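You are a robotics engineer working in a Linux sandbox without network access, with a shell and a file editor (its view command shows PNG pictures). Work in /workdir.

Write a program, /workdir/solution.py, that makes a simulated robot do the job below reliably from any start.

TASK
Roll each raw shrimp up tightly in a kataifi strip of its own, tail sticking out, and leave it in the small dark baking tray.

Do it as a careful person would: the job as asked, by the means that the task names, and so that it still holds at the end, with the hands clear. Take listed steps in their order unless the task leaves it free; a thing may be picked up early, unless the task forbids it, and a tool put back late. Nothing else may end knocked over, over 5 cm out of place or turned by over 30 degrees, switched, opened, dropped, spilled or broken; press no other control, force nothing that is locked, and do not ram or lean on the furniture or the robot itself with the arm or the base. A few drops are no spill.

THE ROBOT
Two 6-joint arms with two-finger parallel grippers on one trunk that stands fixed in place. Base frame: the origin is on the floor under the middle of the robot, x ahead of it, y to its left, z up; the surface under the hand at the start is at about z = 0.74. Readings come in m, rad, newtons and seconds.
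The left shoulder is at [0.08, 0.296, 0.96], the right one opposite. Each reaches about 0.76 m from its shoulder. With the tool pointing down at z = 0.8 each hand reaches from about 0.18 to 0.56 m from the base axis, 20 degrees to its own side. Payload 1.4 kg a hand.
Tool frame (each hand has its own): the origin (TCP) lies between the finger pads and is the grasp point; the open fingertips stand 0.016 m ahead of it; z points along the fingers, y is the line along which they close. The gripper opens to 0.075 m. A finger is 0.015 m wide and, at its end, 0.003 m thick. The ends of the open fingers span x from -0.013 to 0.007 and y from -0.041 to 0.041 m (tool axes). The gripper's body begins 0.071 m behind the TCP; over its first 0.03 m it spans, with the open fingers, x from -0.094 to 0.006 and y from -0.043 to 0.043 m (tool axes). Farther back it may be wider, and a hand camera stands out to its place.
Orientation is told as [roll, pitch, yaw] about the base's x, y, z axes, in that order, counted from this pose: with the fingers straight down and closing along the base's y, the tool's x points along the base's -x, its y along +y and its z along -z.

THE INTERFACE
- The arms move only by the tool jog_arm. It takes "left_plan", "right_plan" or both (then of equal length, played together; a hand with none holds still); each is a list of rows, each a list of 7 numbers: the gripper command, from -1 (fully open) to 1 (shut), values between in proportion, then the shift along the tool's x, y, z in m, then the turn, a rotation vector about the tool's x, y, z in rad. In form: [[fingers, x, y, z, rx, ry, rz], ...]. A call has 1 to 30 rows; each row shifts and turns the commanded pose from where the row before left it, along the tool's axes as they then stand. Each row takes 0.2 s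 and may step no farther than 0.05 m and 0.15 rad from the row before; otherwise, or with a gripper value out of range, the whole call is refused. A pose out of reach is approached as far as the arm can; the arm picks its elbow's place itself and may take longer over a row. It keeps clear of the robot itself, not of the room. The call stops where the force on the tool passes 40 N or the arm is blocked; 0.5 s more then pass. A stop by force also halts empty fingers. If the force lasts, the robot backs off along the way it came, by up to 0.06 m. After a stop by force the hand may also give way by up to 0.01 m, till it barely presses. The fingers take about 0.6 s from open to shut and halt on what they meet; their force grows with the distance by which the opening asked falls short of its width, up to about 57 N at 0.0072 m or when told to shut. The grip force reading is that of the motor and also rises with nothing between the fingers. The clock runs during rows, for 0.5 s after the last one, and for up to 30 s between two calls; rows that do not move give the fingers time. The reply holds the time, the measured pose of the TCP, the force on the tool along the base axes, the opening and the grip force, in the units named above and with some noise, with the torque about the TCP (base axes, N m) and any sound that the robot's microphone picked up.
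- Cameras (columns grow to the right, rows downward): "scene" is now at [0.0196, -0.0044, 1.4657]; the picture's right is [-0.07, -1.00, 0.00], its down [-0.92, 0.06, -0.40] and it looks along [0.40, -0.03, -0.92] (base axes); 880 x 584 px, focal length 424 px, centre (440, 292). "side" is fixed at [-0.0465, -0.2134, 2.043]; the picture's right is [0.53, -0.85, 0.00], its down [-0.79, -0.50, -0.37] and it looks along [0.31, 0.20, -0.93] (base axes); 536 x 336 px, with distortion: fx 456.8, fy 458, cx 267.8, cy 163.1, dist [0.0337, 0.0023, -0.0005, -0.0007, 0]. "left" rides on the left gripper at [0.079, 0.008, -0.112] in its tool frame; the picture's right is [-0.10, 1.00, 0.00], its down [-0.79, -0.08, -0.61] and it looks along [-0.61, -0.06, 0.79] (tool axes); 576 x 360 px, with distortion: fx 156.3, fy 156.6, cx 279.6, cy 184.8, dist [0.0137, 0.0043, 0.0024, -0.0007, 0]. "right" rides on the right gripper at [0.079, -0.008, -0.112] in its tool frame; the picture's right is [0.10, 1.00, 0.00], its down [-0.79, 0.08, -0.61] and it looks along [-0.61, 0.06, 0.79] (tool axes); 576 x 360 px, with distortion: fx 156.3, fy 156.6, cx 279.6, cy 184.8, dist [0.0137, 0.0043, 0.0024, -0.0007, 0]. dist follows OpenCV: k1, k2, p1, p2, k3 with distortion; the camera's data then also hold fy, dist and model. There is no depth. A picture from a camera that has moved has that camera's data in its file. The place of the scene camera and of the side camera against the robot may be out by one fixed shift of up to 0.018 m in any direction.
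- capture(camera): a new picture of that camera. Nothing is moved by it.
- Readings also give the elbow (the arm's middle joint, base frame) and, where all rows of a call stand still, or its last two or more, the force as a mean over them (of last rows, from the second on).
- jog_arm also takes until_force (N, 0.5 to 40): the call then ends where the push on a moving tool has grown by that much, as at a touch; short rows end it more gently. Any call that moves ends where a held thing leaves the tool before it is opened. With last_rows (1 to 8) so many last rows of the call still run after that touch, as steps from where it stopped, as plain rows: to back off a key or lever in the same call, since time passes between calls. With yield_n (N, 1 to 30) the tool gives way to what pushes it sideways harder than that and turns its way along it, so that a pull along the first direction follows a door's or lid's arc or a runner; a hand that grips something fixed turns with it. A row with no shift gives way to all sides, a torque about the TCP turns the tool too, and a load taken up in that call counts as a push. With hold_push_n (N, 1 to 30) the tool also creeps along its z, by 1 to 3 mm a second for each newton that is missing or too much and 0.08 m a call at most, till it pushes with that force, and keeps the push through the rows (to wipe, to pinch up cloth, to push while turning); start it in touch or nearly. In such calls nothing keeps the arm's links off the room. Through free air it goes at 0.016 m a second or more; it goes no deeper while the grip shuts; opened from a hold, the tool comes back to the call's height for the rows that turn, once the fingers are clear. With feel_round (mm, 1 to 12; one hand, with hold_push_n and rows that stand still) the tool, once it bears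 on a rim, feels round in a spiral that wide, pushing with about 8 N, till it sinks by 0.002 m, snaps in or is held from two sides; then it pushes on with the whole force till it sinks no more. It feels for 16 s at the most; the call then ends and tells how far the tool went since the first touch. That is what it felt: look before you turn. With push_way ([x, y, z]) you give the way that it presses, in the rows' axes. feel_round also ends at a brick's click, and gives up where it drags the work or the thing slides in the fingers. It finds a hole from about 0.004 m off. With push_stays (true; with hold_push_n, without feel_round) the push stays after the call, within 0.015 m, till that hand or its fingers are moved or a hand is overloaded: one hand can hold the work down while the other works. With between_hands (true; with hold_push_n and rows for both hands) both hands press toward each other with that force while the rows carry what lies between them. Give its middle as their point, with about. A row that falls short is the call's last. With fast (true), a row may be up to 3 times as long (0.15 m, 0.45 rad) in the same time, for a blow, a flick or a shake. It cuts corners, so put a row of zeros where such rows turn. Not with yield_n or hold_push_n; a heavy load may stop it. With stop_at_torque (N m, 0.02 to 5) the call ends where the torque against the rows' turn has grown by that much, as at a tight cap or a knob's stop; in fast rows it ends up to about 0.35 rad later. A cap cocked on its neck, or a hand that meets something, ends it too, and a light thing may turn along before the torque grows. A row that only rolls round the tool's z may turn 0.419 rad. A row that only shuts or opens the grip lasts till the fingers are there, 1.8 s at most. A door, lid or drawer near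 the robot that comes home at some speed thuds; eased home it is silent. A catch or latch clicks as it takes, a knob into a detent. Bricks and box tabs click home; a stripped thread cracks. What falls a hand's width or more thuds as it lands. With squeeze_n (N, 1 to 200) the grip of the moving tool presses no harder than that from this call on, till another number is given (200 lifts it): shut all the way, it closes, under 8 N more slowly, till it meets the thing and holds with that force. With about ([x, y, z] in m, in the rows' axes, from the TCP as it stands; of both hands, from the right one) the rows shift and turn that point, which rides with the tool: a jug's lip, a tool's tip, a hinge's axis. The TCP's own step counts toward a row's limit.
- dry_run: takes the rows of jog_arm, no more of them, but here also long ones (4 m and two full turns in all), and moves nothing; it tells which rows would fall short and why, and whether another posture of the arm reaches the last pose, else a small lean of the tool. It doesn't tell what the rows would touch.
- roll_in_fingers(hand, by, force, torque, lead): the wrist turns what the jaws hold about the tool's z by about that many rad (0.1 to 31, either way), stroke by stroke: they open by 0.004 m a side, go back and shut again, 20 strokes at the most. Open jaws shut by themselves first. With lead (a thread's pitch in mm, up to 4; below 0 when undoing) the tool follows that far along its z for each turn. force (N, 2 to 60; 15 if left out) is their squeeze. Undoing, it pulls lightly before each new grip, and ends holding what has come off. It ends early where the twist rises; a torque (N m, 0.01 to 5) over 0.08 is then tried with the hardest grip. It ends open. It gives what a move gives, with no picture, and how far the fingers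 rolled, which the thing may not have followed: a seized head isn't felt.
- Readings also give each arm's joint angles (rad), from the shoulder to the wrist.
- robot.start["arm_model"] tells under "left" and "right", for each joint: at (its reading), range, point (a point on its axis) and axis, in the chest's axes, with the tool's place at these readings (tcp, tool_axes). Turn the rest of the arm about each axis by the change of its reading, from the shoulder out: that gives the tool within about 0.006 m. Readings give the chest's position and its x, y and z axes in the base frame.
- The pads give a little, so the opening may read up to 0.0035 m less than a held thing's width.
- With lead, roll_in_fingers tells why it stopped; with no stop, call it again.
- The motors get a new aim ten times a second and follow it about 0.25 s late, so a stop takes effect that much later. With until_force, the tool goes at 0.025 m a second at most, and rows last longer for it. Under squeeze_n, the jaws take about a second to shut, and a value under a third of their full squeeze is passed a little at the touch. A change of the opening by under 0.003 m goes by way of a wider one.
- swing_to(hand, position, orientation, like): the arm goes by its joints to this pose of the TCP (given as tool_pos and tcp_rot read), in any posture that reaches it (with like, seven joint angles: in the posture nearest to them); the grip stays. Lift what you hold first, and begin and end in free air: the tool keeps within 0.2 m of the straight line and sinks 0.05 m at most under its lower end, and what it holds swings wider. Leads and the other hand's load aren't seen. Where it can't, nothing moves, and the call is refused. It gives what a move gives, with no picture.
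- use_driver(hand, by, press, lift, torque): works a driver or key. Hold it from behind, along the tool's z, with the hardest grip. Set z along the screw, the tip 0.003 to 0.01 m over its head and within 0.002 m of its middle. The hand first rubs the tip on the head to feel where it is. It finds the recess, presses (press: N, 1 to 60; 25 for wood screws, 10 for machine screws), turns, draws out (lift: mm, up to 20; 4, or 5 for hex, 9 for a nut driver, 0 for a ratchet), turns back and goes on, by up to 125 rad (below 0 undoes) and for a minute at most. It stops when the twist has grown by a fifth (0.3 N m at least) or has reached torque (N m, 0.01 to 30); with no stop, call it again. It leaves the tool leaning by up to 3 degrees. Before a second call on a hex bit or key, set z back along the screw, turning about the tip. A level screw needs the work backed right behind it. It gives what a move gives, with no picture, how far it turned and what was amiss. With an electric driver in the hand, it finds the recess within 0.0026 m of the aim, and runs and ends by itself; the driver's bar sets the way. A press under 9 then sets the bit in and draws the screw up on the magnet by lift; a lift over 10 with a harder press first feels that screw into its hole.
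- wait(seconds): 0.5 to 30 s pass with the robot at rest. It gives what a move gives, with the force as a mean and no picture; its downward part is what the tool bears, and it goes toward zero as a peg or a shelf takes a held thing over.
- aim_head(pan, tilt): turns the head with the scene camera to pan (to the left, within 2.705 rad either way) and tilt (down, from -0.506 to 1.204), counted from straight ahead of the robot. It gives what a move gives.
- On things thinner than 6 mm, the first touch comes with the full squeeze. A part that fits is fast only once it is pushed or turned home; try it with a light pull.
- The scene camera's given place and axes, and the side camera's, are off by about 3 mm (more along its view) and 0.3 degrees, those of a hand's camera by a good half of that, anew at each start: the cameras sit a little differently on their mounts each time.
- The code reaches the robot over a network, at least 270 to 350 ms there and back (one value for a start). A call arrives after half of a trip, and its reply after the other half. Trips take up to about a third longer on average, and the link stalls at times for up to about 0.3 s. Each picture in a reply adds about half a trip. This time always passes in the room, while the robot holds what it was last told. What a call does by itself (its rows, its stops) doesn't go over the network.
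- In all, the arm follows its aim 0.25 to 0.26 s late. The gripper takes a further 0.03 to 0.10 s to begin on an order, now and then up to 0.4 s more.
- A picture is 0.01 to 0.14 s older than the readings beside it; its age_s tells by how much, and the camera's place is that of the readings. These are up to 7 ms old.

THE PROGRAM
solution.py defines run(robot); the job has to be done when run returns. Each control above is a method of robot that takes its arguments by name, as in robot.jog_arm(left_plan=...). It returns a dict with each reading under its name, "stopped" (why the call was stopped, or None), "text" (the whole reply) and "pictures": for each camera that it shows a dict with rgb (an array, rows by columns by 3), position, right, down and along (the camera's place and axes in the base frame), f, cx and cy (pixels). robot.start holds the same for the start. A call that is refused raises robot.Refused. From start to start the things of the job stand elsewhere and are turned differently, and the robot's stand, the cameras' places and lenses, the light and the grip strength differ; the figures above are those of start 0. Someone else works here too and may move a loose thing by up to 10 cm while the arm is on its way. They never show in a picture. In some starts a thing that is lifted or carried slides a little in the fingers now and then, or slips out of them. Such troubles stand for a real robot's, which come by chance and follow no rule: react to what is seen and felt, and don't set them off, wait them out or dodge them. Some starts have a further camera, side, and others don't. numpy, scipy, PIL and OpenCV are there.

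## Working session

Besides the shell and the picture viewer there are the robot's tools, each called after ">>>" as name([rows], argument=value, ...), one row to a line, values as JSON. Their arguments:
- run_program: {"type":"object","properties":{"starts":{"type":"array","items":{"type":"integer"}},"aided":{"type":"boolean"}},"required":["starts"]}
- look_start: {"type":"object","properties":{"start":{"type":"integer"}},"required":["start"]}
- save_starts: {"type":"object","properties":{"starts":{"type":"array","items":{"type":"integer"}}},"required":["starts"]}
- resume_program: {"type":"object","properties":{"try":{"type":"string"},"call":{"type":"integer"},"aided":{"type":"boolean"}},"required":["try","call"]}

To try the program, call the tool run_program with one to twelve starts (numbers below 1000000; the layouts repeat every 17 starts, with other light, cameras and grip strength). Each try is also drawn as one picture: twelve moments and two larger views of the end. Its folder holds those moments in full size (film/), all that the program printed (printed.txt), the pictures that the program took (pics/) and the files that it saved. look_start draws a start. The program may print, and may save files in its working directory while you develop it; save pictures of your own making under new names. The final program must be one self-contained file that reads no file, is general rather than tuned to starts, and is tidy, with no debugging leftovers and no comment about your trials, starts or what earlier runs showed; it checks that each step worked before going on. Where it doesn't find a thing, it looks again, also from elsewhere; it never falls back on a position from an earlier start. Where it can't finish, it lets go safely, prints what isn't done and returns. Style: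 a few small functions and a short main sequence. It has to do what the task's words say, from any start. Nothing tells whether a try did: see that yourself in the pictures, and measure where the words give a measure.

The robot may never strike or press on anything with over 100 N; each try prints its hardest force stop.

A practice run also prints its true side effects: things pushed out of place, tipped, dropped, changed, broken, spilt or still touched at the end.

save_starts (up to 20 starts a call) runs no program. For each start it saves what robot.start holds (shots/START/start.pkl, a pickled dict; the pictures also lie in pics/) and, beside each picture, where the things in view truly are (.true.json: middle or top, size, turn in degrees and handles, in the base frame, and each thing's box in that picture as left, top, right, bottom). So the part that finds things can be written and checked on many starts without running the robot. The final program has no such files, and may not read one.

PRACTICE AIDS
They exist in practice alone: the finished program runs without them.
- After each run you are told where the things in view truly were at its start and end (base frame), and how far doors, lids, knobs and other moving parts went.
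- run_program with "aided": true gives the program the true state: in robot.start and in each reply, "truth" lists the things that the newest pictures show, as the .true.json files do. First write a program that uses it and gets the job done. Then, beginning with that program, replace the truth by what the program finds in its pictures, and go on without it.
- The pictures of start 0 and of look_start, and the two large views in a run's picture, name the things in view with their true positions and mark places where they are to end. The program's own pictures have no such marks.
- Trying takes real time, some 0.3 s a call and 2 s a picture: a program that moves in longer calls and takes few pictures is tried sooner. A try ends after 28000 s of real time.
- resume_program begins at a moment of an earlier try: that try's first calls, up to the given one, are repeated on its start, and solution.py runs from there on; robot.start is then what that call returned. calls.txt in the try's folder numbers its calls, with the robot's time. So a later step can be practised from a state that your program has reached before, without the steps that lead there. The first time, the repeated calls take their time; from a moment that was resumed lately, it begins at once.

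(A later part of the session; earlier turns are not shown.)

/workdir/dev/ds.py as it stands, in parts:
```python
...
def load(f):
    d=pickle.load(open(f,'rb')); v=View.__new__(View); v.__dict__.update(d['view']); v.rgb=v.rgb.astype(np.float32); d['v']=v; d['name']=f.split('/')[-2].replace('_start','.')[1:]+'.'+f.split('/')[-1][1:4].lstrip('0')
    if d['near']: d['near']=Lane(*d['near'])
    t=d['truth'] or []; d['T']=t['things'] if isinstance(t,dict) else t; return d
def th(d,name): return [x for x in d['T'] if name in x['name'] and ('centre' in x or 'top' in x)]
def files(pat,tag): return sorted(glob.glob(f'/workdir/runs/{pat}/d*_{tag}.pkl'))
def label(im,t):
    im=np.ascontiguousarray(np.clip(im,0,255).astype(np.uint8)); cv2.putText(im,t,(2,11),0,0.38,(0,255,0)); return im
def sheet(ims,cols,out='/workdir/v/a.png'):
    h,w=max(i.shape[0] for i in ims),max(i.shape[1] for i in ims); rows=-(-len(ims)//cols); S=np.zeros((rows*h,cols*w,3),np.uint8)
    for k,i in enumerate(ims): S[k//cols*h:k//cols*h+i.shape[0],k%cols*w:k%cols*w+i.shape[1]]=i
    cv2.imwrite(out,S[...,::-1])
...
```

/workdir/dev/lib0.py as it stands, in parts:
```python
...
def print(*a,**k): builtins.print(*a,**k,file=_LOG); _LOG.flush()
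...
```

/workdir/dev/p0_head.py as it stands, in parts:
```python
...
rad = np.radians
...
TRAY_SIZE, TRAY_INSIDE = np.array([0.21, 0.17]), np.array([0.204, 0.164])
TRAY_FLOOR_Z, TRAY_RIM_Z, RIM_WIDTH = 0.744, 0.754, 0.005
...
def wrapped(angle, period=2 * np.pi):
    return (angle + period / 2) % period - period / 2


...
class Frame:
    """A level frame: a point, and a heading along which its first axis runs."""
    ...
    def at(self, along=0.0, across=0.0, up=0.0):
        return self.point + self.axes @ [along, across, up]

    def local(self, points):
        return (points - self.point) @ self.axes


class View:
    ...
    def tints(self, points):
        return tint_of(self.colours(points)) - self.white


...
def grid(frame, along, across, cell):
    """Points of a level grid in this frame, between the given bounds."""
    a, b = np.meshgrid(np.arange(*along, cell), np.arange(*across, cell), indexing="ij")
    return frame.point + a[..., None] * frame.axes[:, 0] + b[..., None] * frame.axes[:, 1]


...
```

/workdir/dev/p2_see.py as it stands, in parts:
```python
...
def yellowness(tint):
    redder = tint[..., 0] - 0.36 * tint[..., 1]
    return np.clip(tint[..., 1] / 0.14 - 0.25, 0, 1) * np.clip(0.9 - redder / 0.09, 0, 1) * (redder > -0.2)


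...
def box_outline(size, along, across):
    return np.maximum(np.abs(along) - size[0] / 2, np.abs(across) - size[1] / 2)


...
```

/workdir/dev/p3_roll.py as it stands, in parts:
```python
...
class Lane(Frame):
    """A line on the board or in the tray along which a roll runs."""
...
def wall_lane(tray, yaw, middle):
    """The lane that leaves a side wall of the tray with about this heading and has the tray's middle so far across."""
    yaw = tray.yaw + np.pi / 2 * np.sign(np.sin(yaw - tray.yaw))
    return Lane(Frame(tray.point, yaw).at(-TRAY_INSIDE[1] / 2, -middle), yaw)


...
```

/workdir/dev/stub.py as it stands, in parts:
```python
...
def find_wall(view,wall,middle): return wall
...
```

View /workdir/v/a.png

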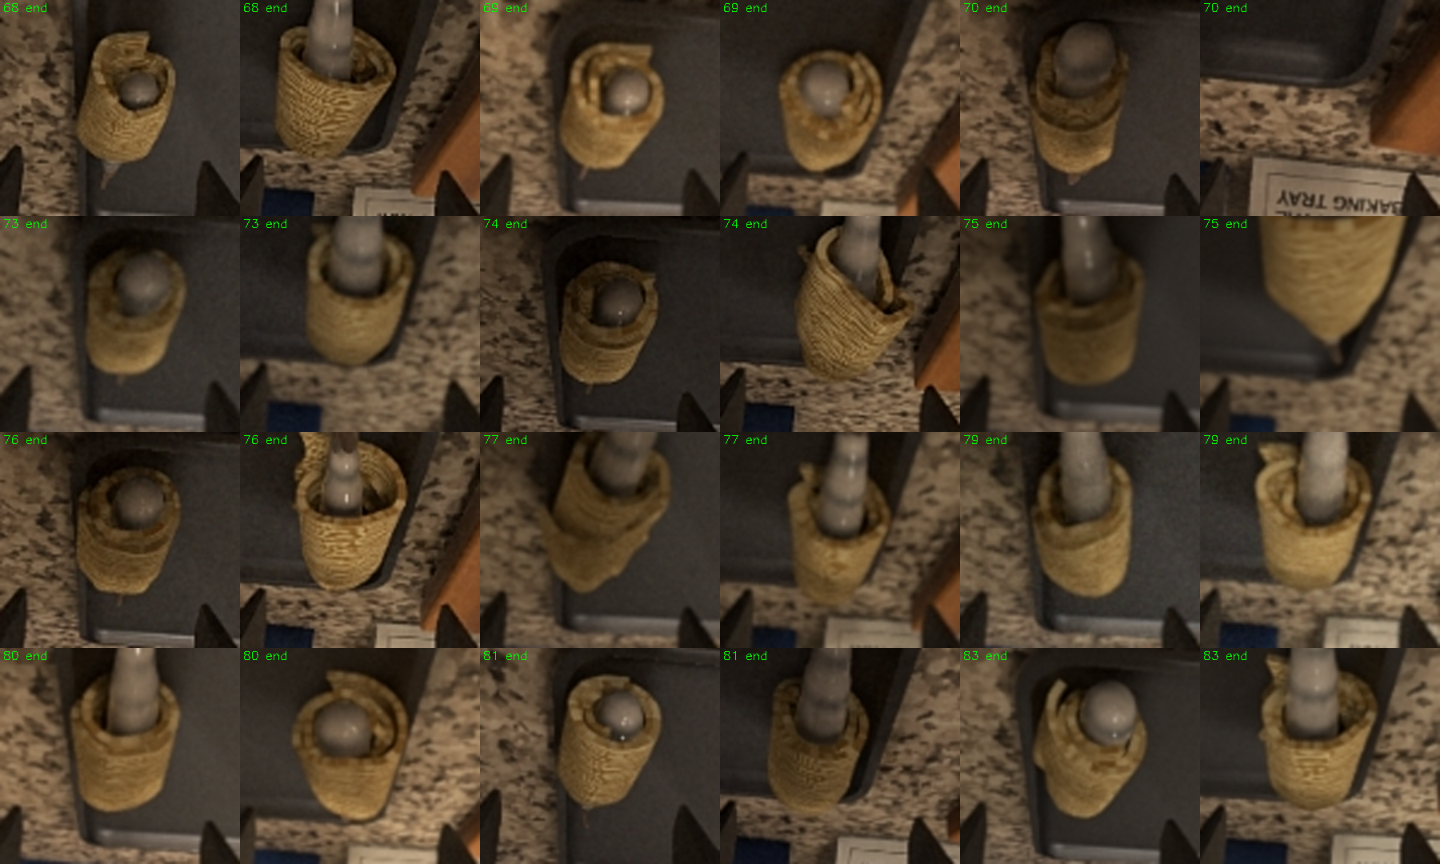

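```bash
cd /workdir/dev; cat wallpic.py; grep -c . /dev/null; grep -h "^c w" ../runs/052_*/log.txt ../runs/04[78]_*/log.txt | awk '{print $2}' | sort | uniq -c | sort -k2 | tr '\n' ' '; ls ../runs/052_start75 | grep wall | tr '\n' ' '
```

```text
from ds import *
ims=[]
for a in sys.argv[1:]:
    r,s,n=a.split('.'); d=load(glob.glob('/workdir/runs/%s_start%s/d%03d_*.pkl'%(r,s,int(n)))[0]); v=d['v']; wall=d['near']
    centre = Frame(wall.at(TRAY_INSIDE[1] / 2, d['args'][0], TRAY_RIM_Z - TRAY_FLOOR_Z), wall.yaw)
    pts = grid(centre, (-0.15, 0.15), (-0.17, 0.17), 0.001); im=np.ascontiguousarray(v.colours(pts)*1.3); dk=np.repeat(darkness(v.tints(pts))[...,None]*255,3,2).astype(np.float32)
    if d['found']:
        w=Lane(*d['found']); c=Frame(w.at(TRAY_INSIDE[1]/2,d['args'][0]),w.yaw)
        P=np.array([centre.local(c.at(*(TRAY_SIZE[::-1]/2+0.002)*sg))[:2]*1000+[150,170] for sg in ((-1,-1),(1,-1),(1,1),(-1,1))])[:,::-1].round().astype(np.int32)
        cv2.polylines(dk,[P],True,(255,0,0),1)
    ims+=[label(im,a),label(dk,'')]
sheet(ims,4)
0
    149 w+0      47 w+1       1 w+13       2 w+17       8 w+2       7 w+3       2 w+4       4 w+6       1 w+7       1 w+8       1 w+9      13 w-0      91 w-1       1 w-11       1 w-12       2 w-13       1 w-14       1 w-18      42 w-2       1 w-24      20 w-3       1 w-32       4 w-4       3 w-5       1 w-6       1 w-7       2 w-8 d018_wall.pkl d019_wall.pkl d021_wall.pkl d023_wall.pkl d025_wall.pkl d027_wall.pkl d029_wall.pkl d044_wall.pkl d045_wall.pkl d048_wall.pkl d050_wall.pkl d052_wall.pkl d054_wall.pkl d057_wall.pkl 
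```

```bash
cd /workdir/dev; python3 wallpic.py 052.75.44 052.75.45 052.75.48 052.75.50 052.75.52 052.75.54; grep -A14 "^carry left" ../runs/052_start75/log.txt | cut -c1-110
```

```text
carry left [-15. -15. -35. -10.  15.] floor -1.3
pinched w25 tip5,9 s15,5,13 y0 a285 r18 o1 L90,-11,-78
over w25 tip14,24 s19,-13,26 y4 a289 r16 o2 L161,-16,5
down w25 tip2,10 s7,-13,13 y4 a289 r16 o2 L164,-15,5
left w60 tip-5,49 s6,-14,12 y3 a284 r17 o4 L164,-14,5
carry right [-15.   0. -35.  42.  10.] floor 1.7
pinched w25 tip4,9 s8,-15,10 y3 a284 r17 o3 L160,-15,3
over w25 tip15,22 s21,-16,26 y3 a343 r19 o5 L144,2,18
down w25 tip-3,18 s2,-14,23 y3 a334 r16 o7 L149,-3,9
left w60 tip23,39 s2,-14,14 y0 a295 r13 o4 L150,-3,9
lean 10
c w-11 s14,-4 l175 r13.5 T g15 z12 a294 L150,8 i-4 o6 y-2
  rode 22 w31 tip25,16 s33,-24,16 y9 a61 r11 o2 L123,-13,9
  back w26 tip20,16 s27,-30,16 y13 a128 r13 o1 L109,-8,7
c w+8 s8,6 l158 r13.6 T g20 z15 a124 L108,5 i-3 o32 y15
```

View /workdir/v/a.png

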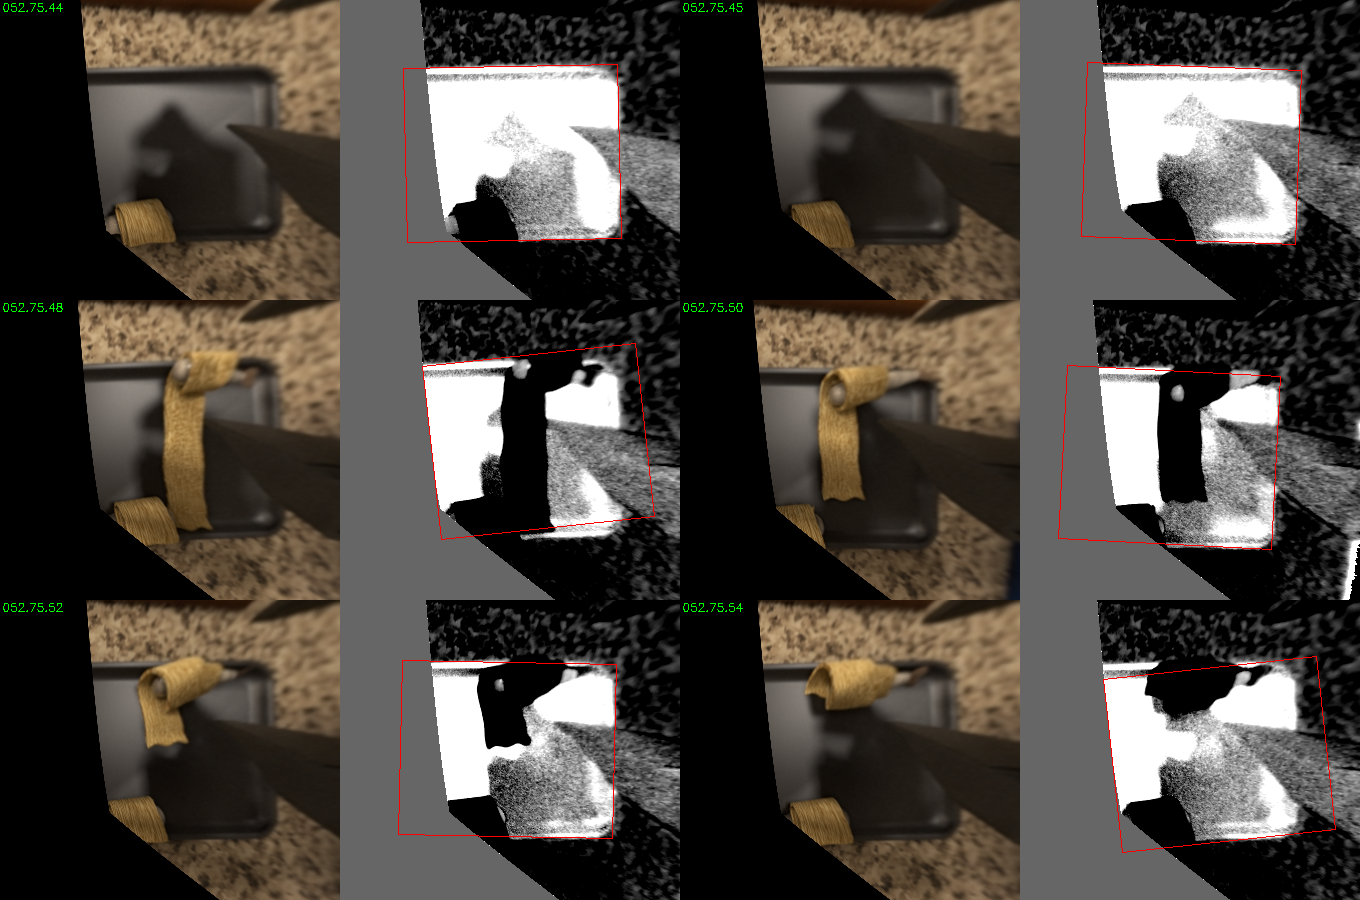

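```bash
cd /workdir/dev; cat > wall2.py <<'E'
from ds import *
import ds
from multiprocessing import Pool
cv2.setNumThreads(1)
def new_wall(view, wall, middle, prior=0.0):
    centre = Frame(wall.at(TRAY_INSIDE[1] / 2, middle, TRAY_RIM_Z - TRAY_FLOOR_Z), wall.yaw)
    points = grid(centre, (-0.15, 0.15), (-0.17, 0.17), 0.001)
    tint = view.tints(points)
    dark = np.clip(-(tint[..., 0] + tint[..., 1]) / 0.25, 0, 1) * (tint[..., 0] > -0.3)
    hidden = ndimage.binary_dilation((tint[...,2] < -2.8) | (ndimage.median_filter(yellowness(tint), 5) > 0.45), iterations=2)
    v=np.float32((2*dark-0.9)*~hidden)
    steps=np.arange(-135,136)*0.001; A,B=np.meshgrid(steps,steps,indexing='ij'); best=[]
    for a in rad(np.arange(-10,10.1,1)):
        body=np.float32(np.clip(0.5-box_outline(TRAY_SIZE[::-1]+0.004,A*np.cos(a)+B*np.sin(a),-A*np.sin(a)+B*np.cos(a))/0.001,0,1))
        s=cv2.filter2D(v,-1,body/body.sum(),borderType=cv2.BORDER_CONSTANT)[115:186,135:206]
        i,j=np.unravel_index(s.argmax(),s.shape); best.append((s.max()-prior*abs(a),a,i+115,j+135))
    s,a,i,j=max(best); tray=Frame(points[i,j],wall.yaw+a)
    return Lane(tray.at(-TRAY_INSIDE[1] / 2, -middle, TRAY_FLOOR_Z - TRAY_RIM_Z), tray.yaw),s
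def one(f):
    d=load(f); t=th(d,'tray')
    if not t: return None
    t=t[0]; wall=d['near']; middle=d['args'][0]
    T=wall_lane(Frame([*t.get('centre',t.get('top'))[:2],TRAY_FLOOR_Z],wrapped(rad(t['yaw']+90),np.pi)),wall.yaw,middle)
    def err(w): return [np.nan]*3 if w is None else [*(T.local(w.point)[:2]*1000),np.degrees(wrapped(w.yaw-T.yaw))]
    n,s=new_wall(d['v'],wall,middle); c=find_wall(d['v'],wall,middle)
    return (d['name'].rsplit('.',1)[0],np.sign(np.sin(wall.yaw))),d['name'],err(d['found'] and Lane(*d['found'])),err(n),s,err(c)
if __name__=='__main__':
    fs=sum((files(p+'_*','wall') for p in sys.argv[1:]),[])
    R=[r for r in Pool(4).map(one,fs) if r]; pickle.dump(R,open('/tmp/w.pkl','wb'))
    for name,k in (('old',2),('new',3),('cur',5)):
        res=[]
        for key in sorted({r[0] for r in R}):
            E=np.array([r[k] for r in R if r[0]==key]); m=np.nanmedian(E,0); res+=[(r[1],np.array(r[k])-m,r[4]) for r in R if r[0]==key]
        E=np.array([r[1] for r in res]); print(name,len(E),'nan',np.isnan(E[:,0]).sum(),'rms',np.sqrt(np.nanmean(E**2,0)),'p90',np.nanpercentile(np.abs(E),90,axis=0),'mean raw',np.nanmean([r[k] for r in R],0))
        print('  ',' '.join('%s%s'%(n,e.round(0)) for n,e,s in res if np.any(np.abs(e)>[3.5,8,3.5]))[:1500])
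    print(np.percentile([r[4] for r in R],[0,1,5,50,100])*100)
E
nproc; time python3 wall2.py 052 048
```

```text
2
old 396 nan 13 rms [3.8 7.9 0.8] p90 [2.  3.8 1. ] mean raw [-0.6  0.4 -0.1]
   48.28.42[ 0. -5.  4.] 48.28.46[ -0. -32.  -0.] 48.29.43[ -1. -10.   4.] 48.32.50[  1. -34.   1.] 48.35.88[-9. -1.  1.] 48.35.90[-11.   1.  -1.] 48.35.92[-8. -1.  1.] 48.35.34[  1. -15.   0.] 48.35.37[  1. -31.   2.] 48.35.39[ -2. -61.  -1.] 48.35.41[ -2. -60.  -1.] 48.35.43[ -1. -26.   1.] 48.35.47[ 0. 15. -2.] 48.35.49[-0. 25. -0.] 48.35.54[-2.  9. -1.] 48.35.58[-0. 25.  1.] 48.35.75[ 2. 24.  0.] 48.35.77[ 2. 25.  0.] 48.41.61[-49.  -1.   0.] 48.41.65[-49.  -0.  -0.] 48.41.39[  2. -17.   0.] 48.41.42[  2. -37.   2.] 52.70.55[ 4.  1. -4.] 52.70.63[-1. 22.  0.] 52.70.65[ 0. 30. -0.] 52.70.67[-3. 43.  1.] 52.70.69[-2. 58.  1.] 52.75.48[-8. 17.  5.] 52.75.54[ 2. 19.  6.] 52.83.47[-2. -9.  2.]
new 396 nan 0 rms [21.9 20.9  2.1] p90 [2.  3.9 1. ] mean raw [-2.9 -0.2  0. ]
   48.35.79[-59.  33.   5.] 48.35.80[-59.  33.   5.] 48.35.81[-59.  33.   5.] 48.35.82[-59.  33.   5.] 48.35.33[-0. 14. -1.] 48.35.34[ 1. 14.  0.] 48.35.39[ 1.  0. -6.] 48.35.41[ -1. -35.  -3.] 48.35.43[  0. -26.   1.] 48.35.47[-0. 11. -1.] 48.35.49[-0. 12. -1.] 48.35.52[-1. 23. -1.] 48.35.54[-1. 25. -2.] 48.35.56[  3. -13.  -0.] 48.35.58[ 1. 11.  0.] 48.35.60[-2. 15.  0.] 48.35.62[ 10. -32.   9.] 48.35.64[ 6. -8.  3.] 48.35.65[ 7. -4.  0.] 48.35.66[ 33. -19.   9.] 48.35.68[-202. -201.   17.] 48.35.69[-210. -198.   16.] 48.35.70[-210. -198.   16.] 48.35.71[-209. -199.   16.] 48.35.73[ 8. 52. -7.] 48.35.75[ 2. 14. -2.] 48.35.77[ 2. 13. -1.] 48.41.61[-13.  -1.   0.] 48.41.63[-19.  -1.  -1.] 48.41.64[-18.  -3.  -0.] 48.41.65[-18.   0.  -0.] 52.70.69[-0.  8.  1.] 52.76.29[ 21. -14.   7.] 52.83.47[ -2. -10.   2.]
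cur 396 nan 13 rms [3.8 7.9 0.8] p90 [2.  3.8 1. ] mean raw [-0.6  0.4 -0.1]
   48.28.42[ 0. -5.  4.] 48.28.46[ -0. -32.  -0.] 48.29.43[ -1. -10.   4.] 48.32.50[  1. -34.   1.] 48.35.88[-9. -1.  1.] 48.35.90[-11.   1.  -1.] 48.35.92[-8. -1.  1.] 48.35.34[  1. -15.   0.] 48.35.37[  1. -31.   2.] 48.35.39[ -2. -61.  -1.] 48.35.41[ -2. -60.  -1.] 48.35.43[ -1. -26.   1.] 48.35.47[ 0. 15. -2.] 48.35.49[-0. 25. -0.] 48.35.54[-2.  9. -1.] 48.35.58[-0. 25.  1.] 48.35.75[ 2. 24.  0.] 48.35.77[ 2. 25.  0.] 48.41.61[-49.  -1.   0.] 48.41.65[-49.  -0.  -0.] 48.41.39[  2. -17.   0.] 48.41.42[  2. -37.   2.] 52.70.55[ 4.  1. -4.] 52.70.63[-1. 22.  0.] 52.70.65[ 0. 30. -0.] 52.70.67[-3. 43.  1.] 52.70.69[-2. 58.  1.] 52.75.48[-8. 17.  5.] 52.75.54[ 2. 19.  6.] 52.83.47[-2. -9.  2.]
[-10.4   5.9  27.9  48.4  84.7]
real	1m2.044s
user	1m59.274s
sys	0m3.524s
```

```bash
cd /workdir/dev; python3 - <<'E'
from ds import *
R=pickle.load(open('/tmp/w.pkl','rb'))
print([(r[1],round(float(r[4]),2)) for r in R if r[4]<0.33])
ims=[]
for n in (24,26,28,30,32):
    f=glob.glob('/workdir/runs/052_start76/d%03d_*.pkl'%n)[0]; d=load(f); print(f); ims.append(label(d['v'].rgb*1.2,d['name']))
sheet(ims,3)
E
grep -B3 -A6 "NONE roll 26" ../runs/052_start76/log.txt | cut -c1-110
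```

```text
[('52.69.18', 0.32), ('52.70.20', 0.32), ('52.70.51', 0.32), ('52.70.53', 0.26), ('52.75.57', 0.33), ('52.80.23', 0.3), ('52.80.50', 0.3), ('52.80.54', 0.32), ('52.80.56', 0.32), ('52.80.61', 0.28), ('48.35.39', 0.31), ('48.35.41', 0.32), ('48.35.43', 0.31), ('48.35.45', 0.26), ('48.35.54', 0.25), ('48.35.58', 0.31), ('48.35.60', 0.27), ('48.35.64', 0.19), ('48.35.65', 0.24), ('48.35.66', 0.1), ('48.35.68', 0.1), ('48.35.69', 0.06), ('48.35.70', 0.13), ('48.35.71', 0.11), ('48.35.73', 0.22), ('48.35.75', 0.24), ('48.35.77', 0.2), ('48.35.79', -0.1), ('48.35.80', 0.01), ('48.35.81', 0.05), ('48.35.82', -0.03), ('48.36.18', 0.3), ('48.36.22', 0.28), ('48.36.24', 0.32), ('48.41.42', 0.31), ('48.41.44', 0.29), ('48.41.46', 0.33), ('48.41.50', 0.33), ('48.41.61', 0.28), ('48.41.63', 0.27), ('48.41.65', 0.27), ('48.41.68', 0.32)]
/workdir/runs/052_start76/d024_roll.pkl
/workdir/runs/052_start76/d026_roll.pkl
/workdir/runs/052_start76/d028_roll.pkl
/workdir/runs/052_start76/d030_roll.pkl
/workdir/runs/052_start76/d032_roll.pkl
c w+0 s16,-3 l86 r14.3 T g22 z15 a221 L85,2 i6 o2 y7
  rode 23 w32 tip25,14 s30,2,16 y-3 a298 r14 o5 L64,-7,3
  back w29 tip20,17 s30,2,19 y-4 a360 r13 o7 L46,-6,3
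NONE roll 26
NONE roll 28
NONE roll 30
c w-2 s10,-5 l55 r15.6 T g20 z19 a348 L49,2 i6 o-6 y2
  rode 25 w35 tip27,16 s33,9,19 y6 a58 r14 o5 L30,-5,3
  back w30 tip21,17 s32,7,16 y0 a127 r14 o6 L8,-4,2
c w+0 s8,-2 l22 r15.7 T g22 z16 a115 L12,2 i6 o-6 y-2
```

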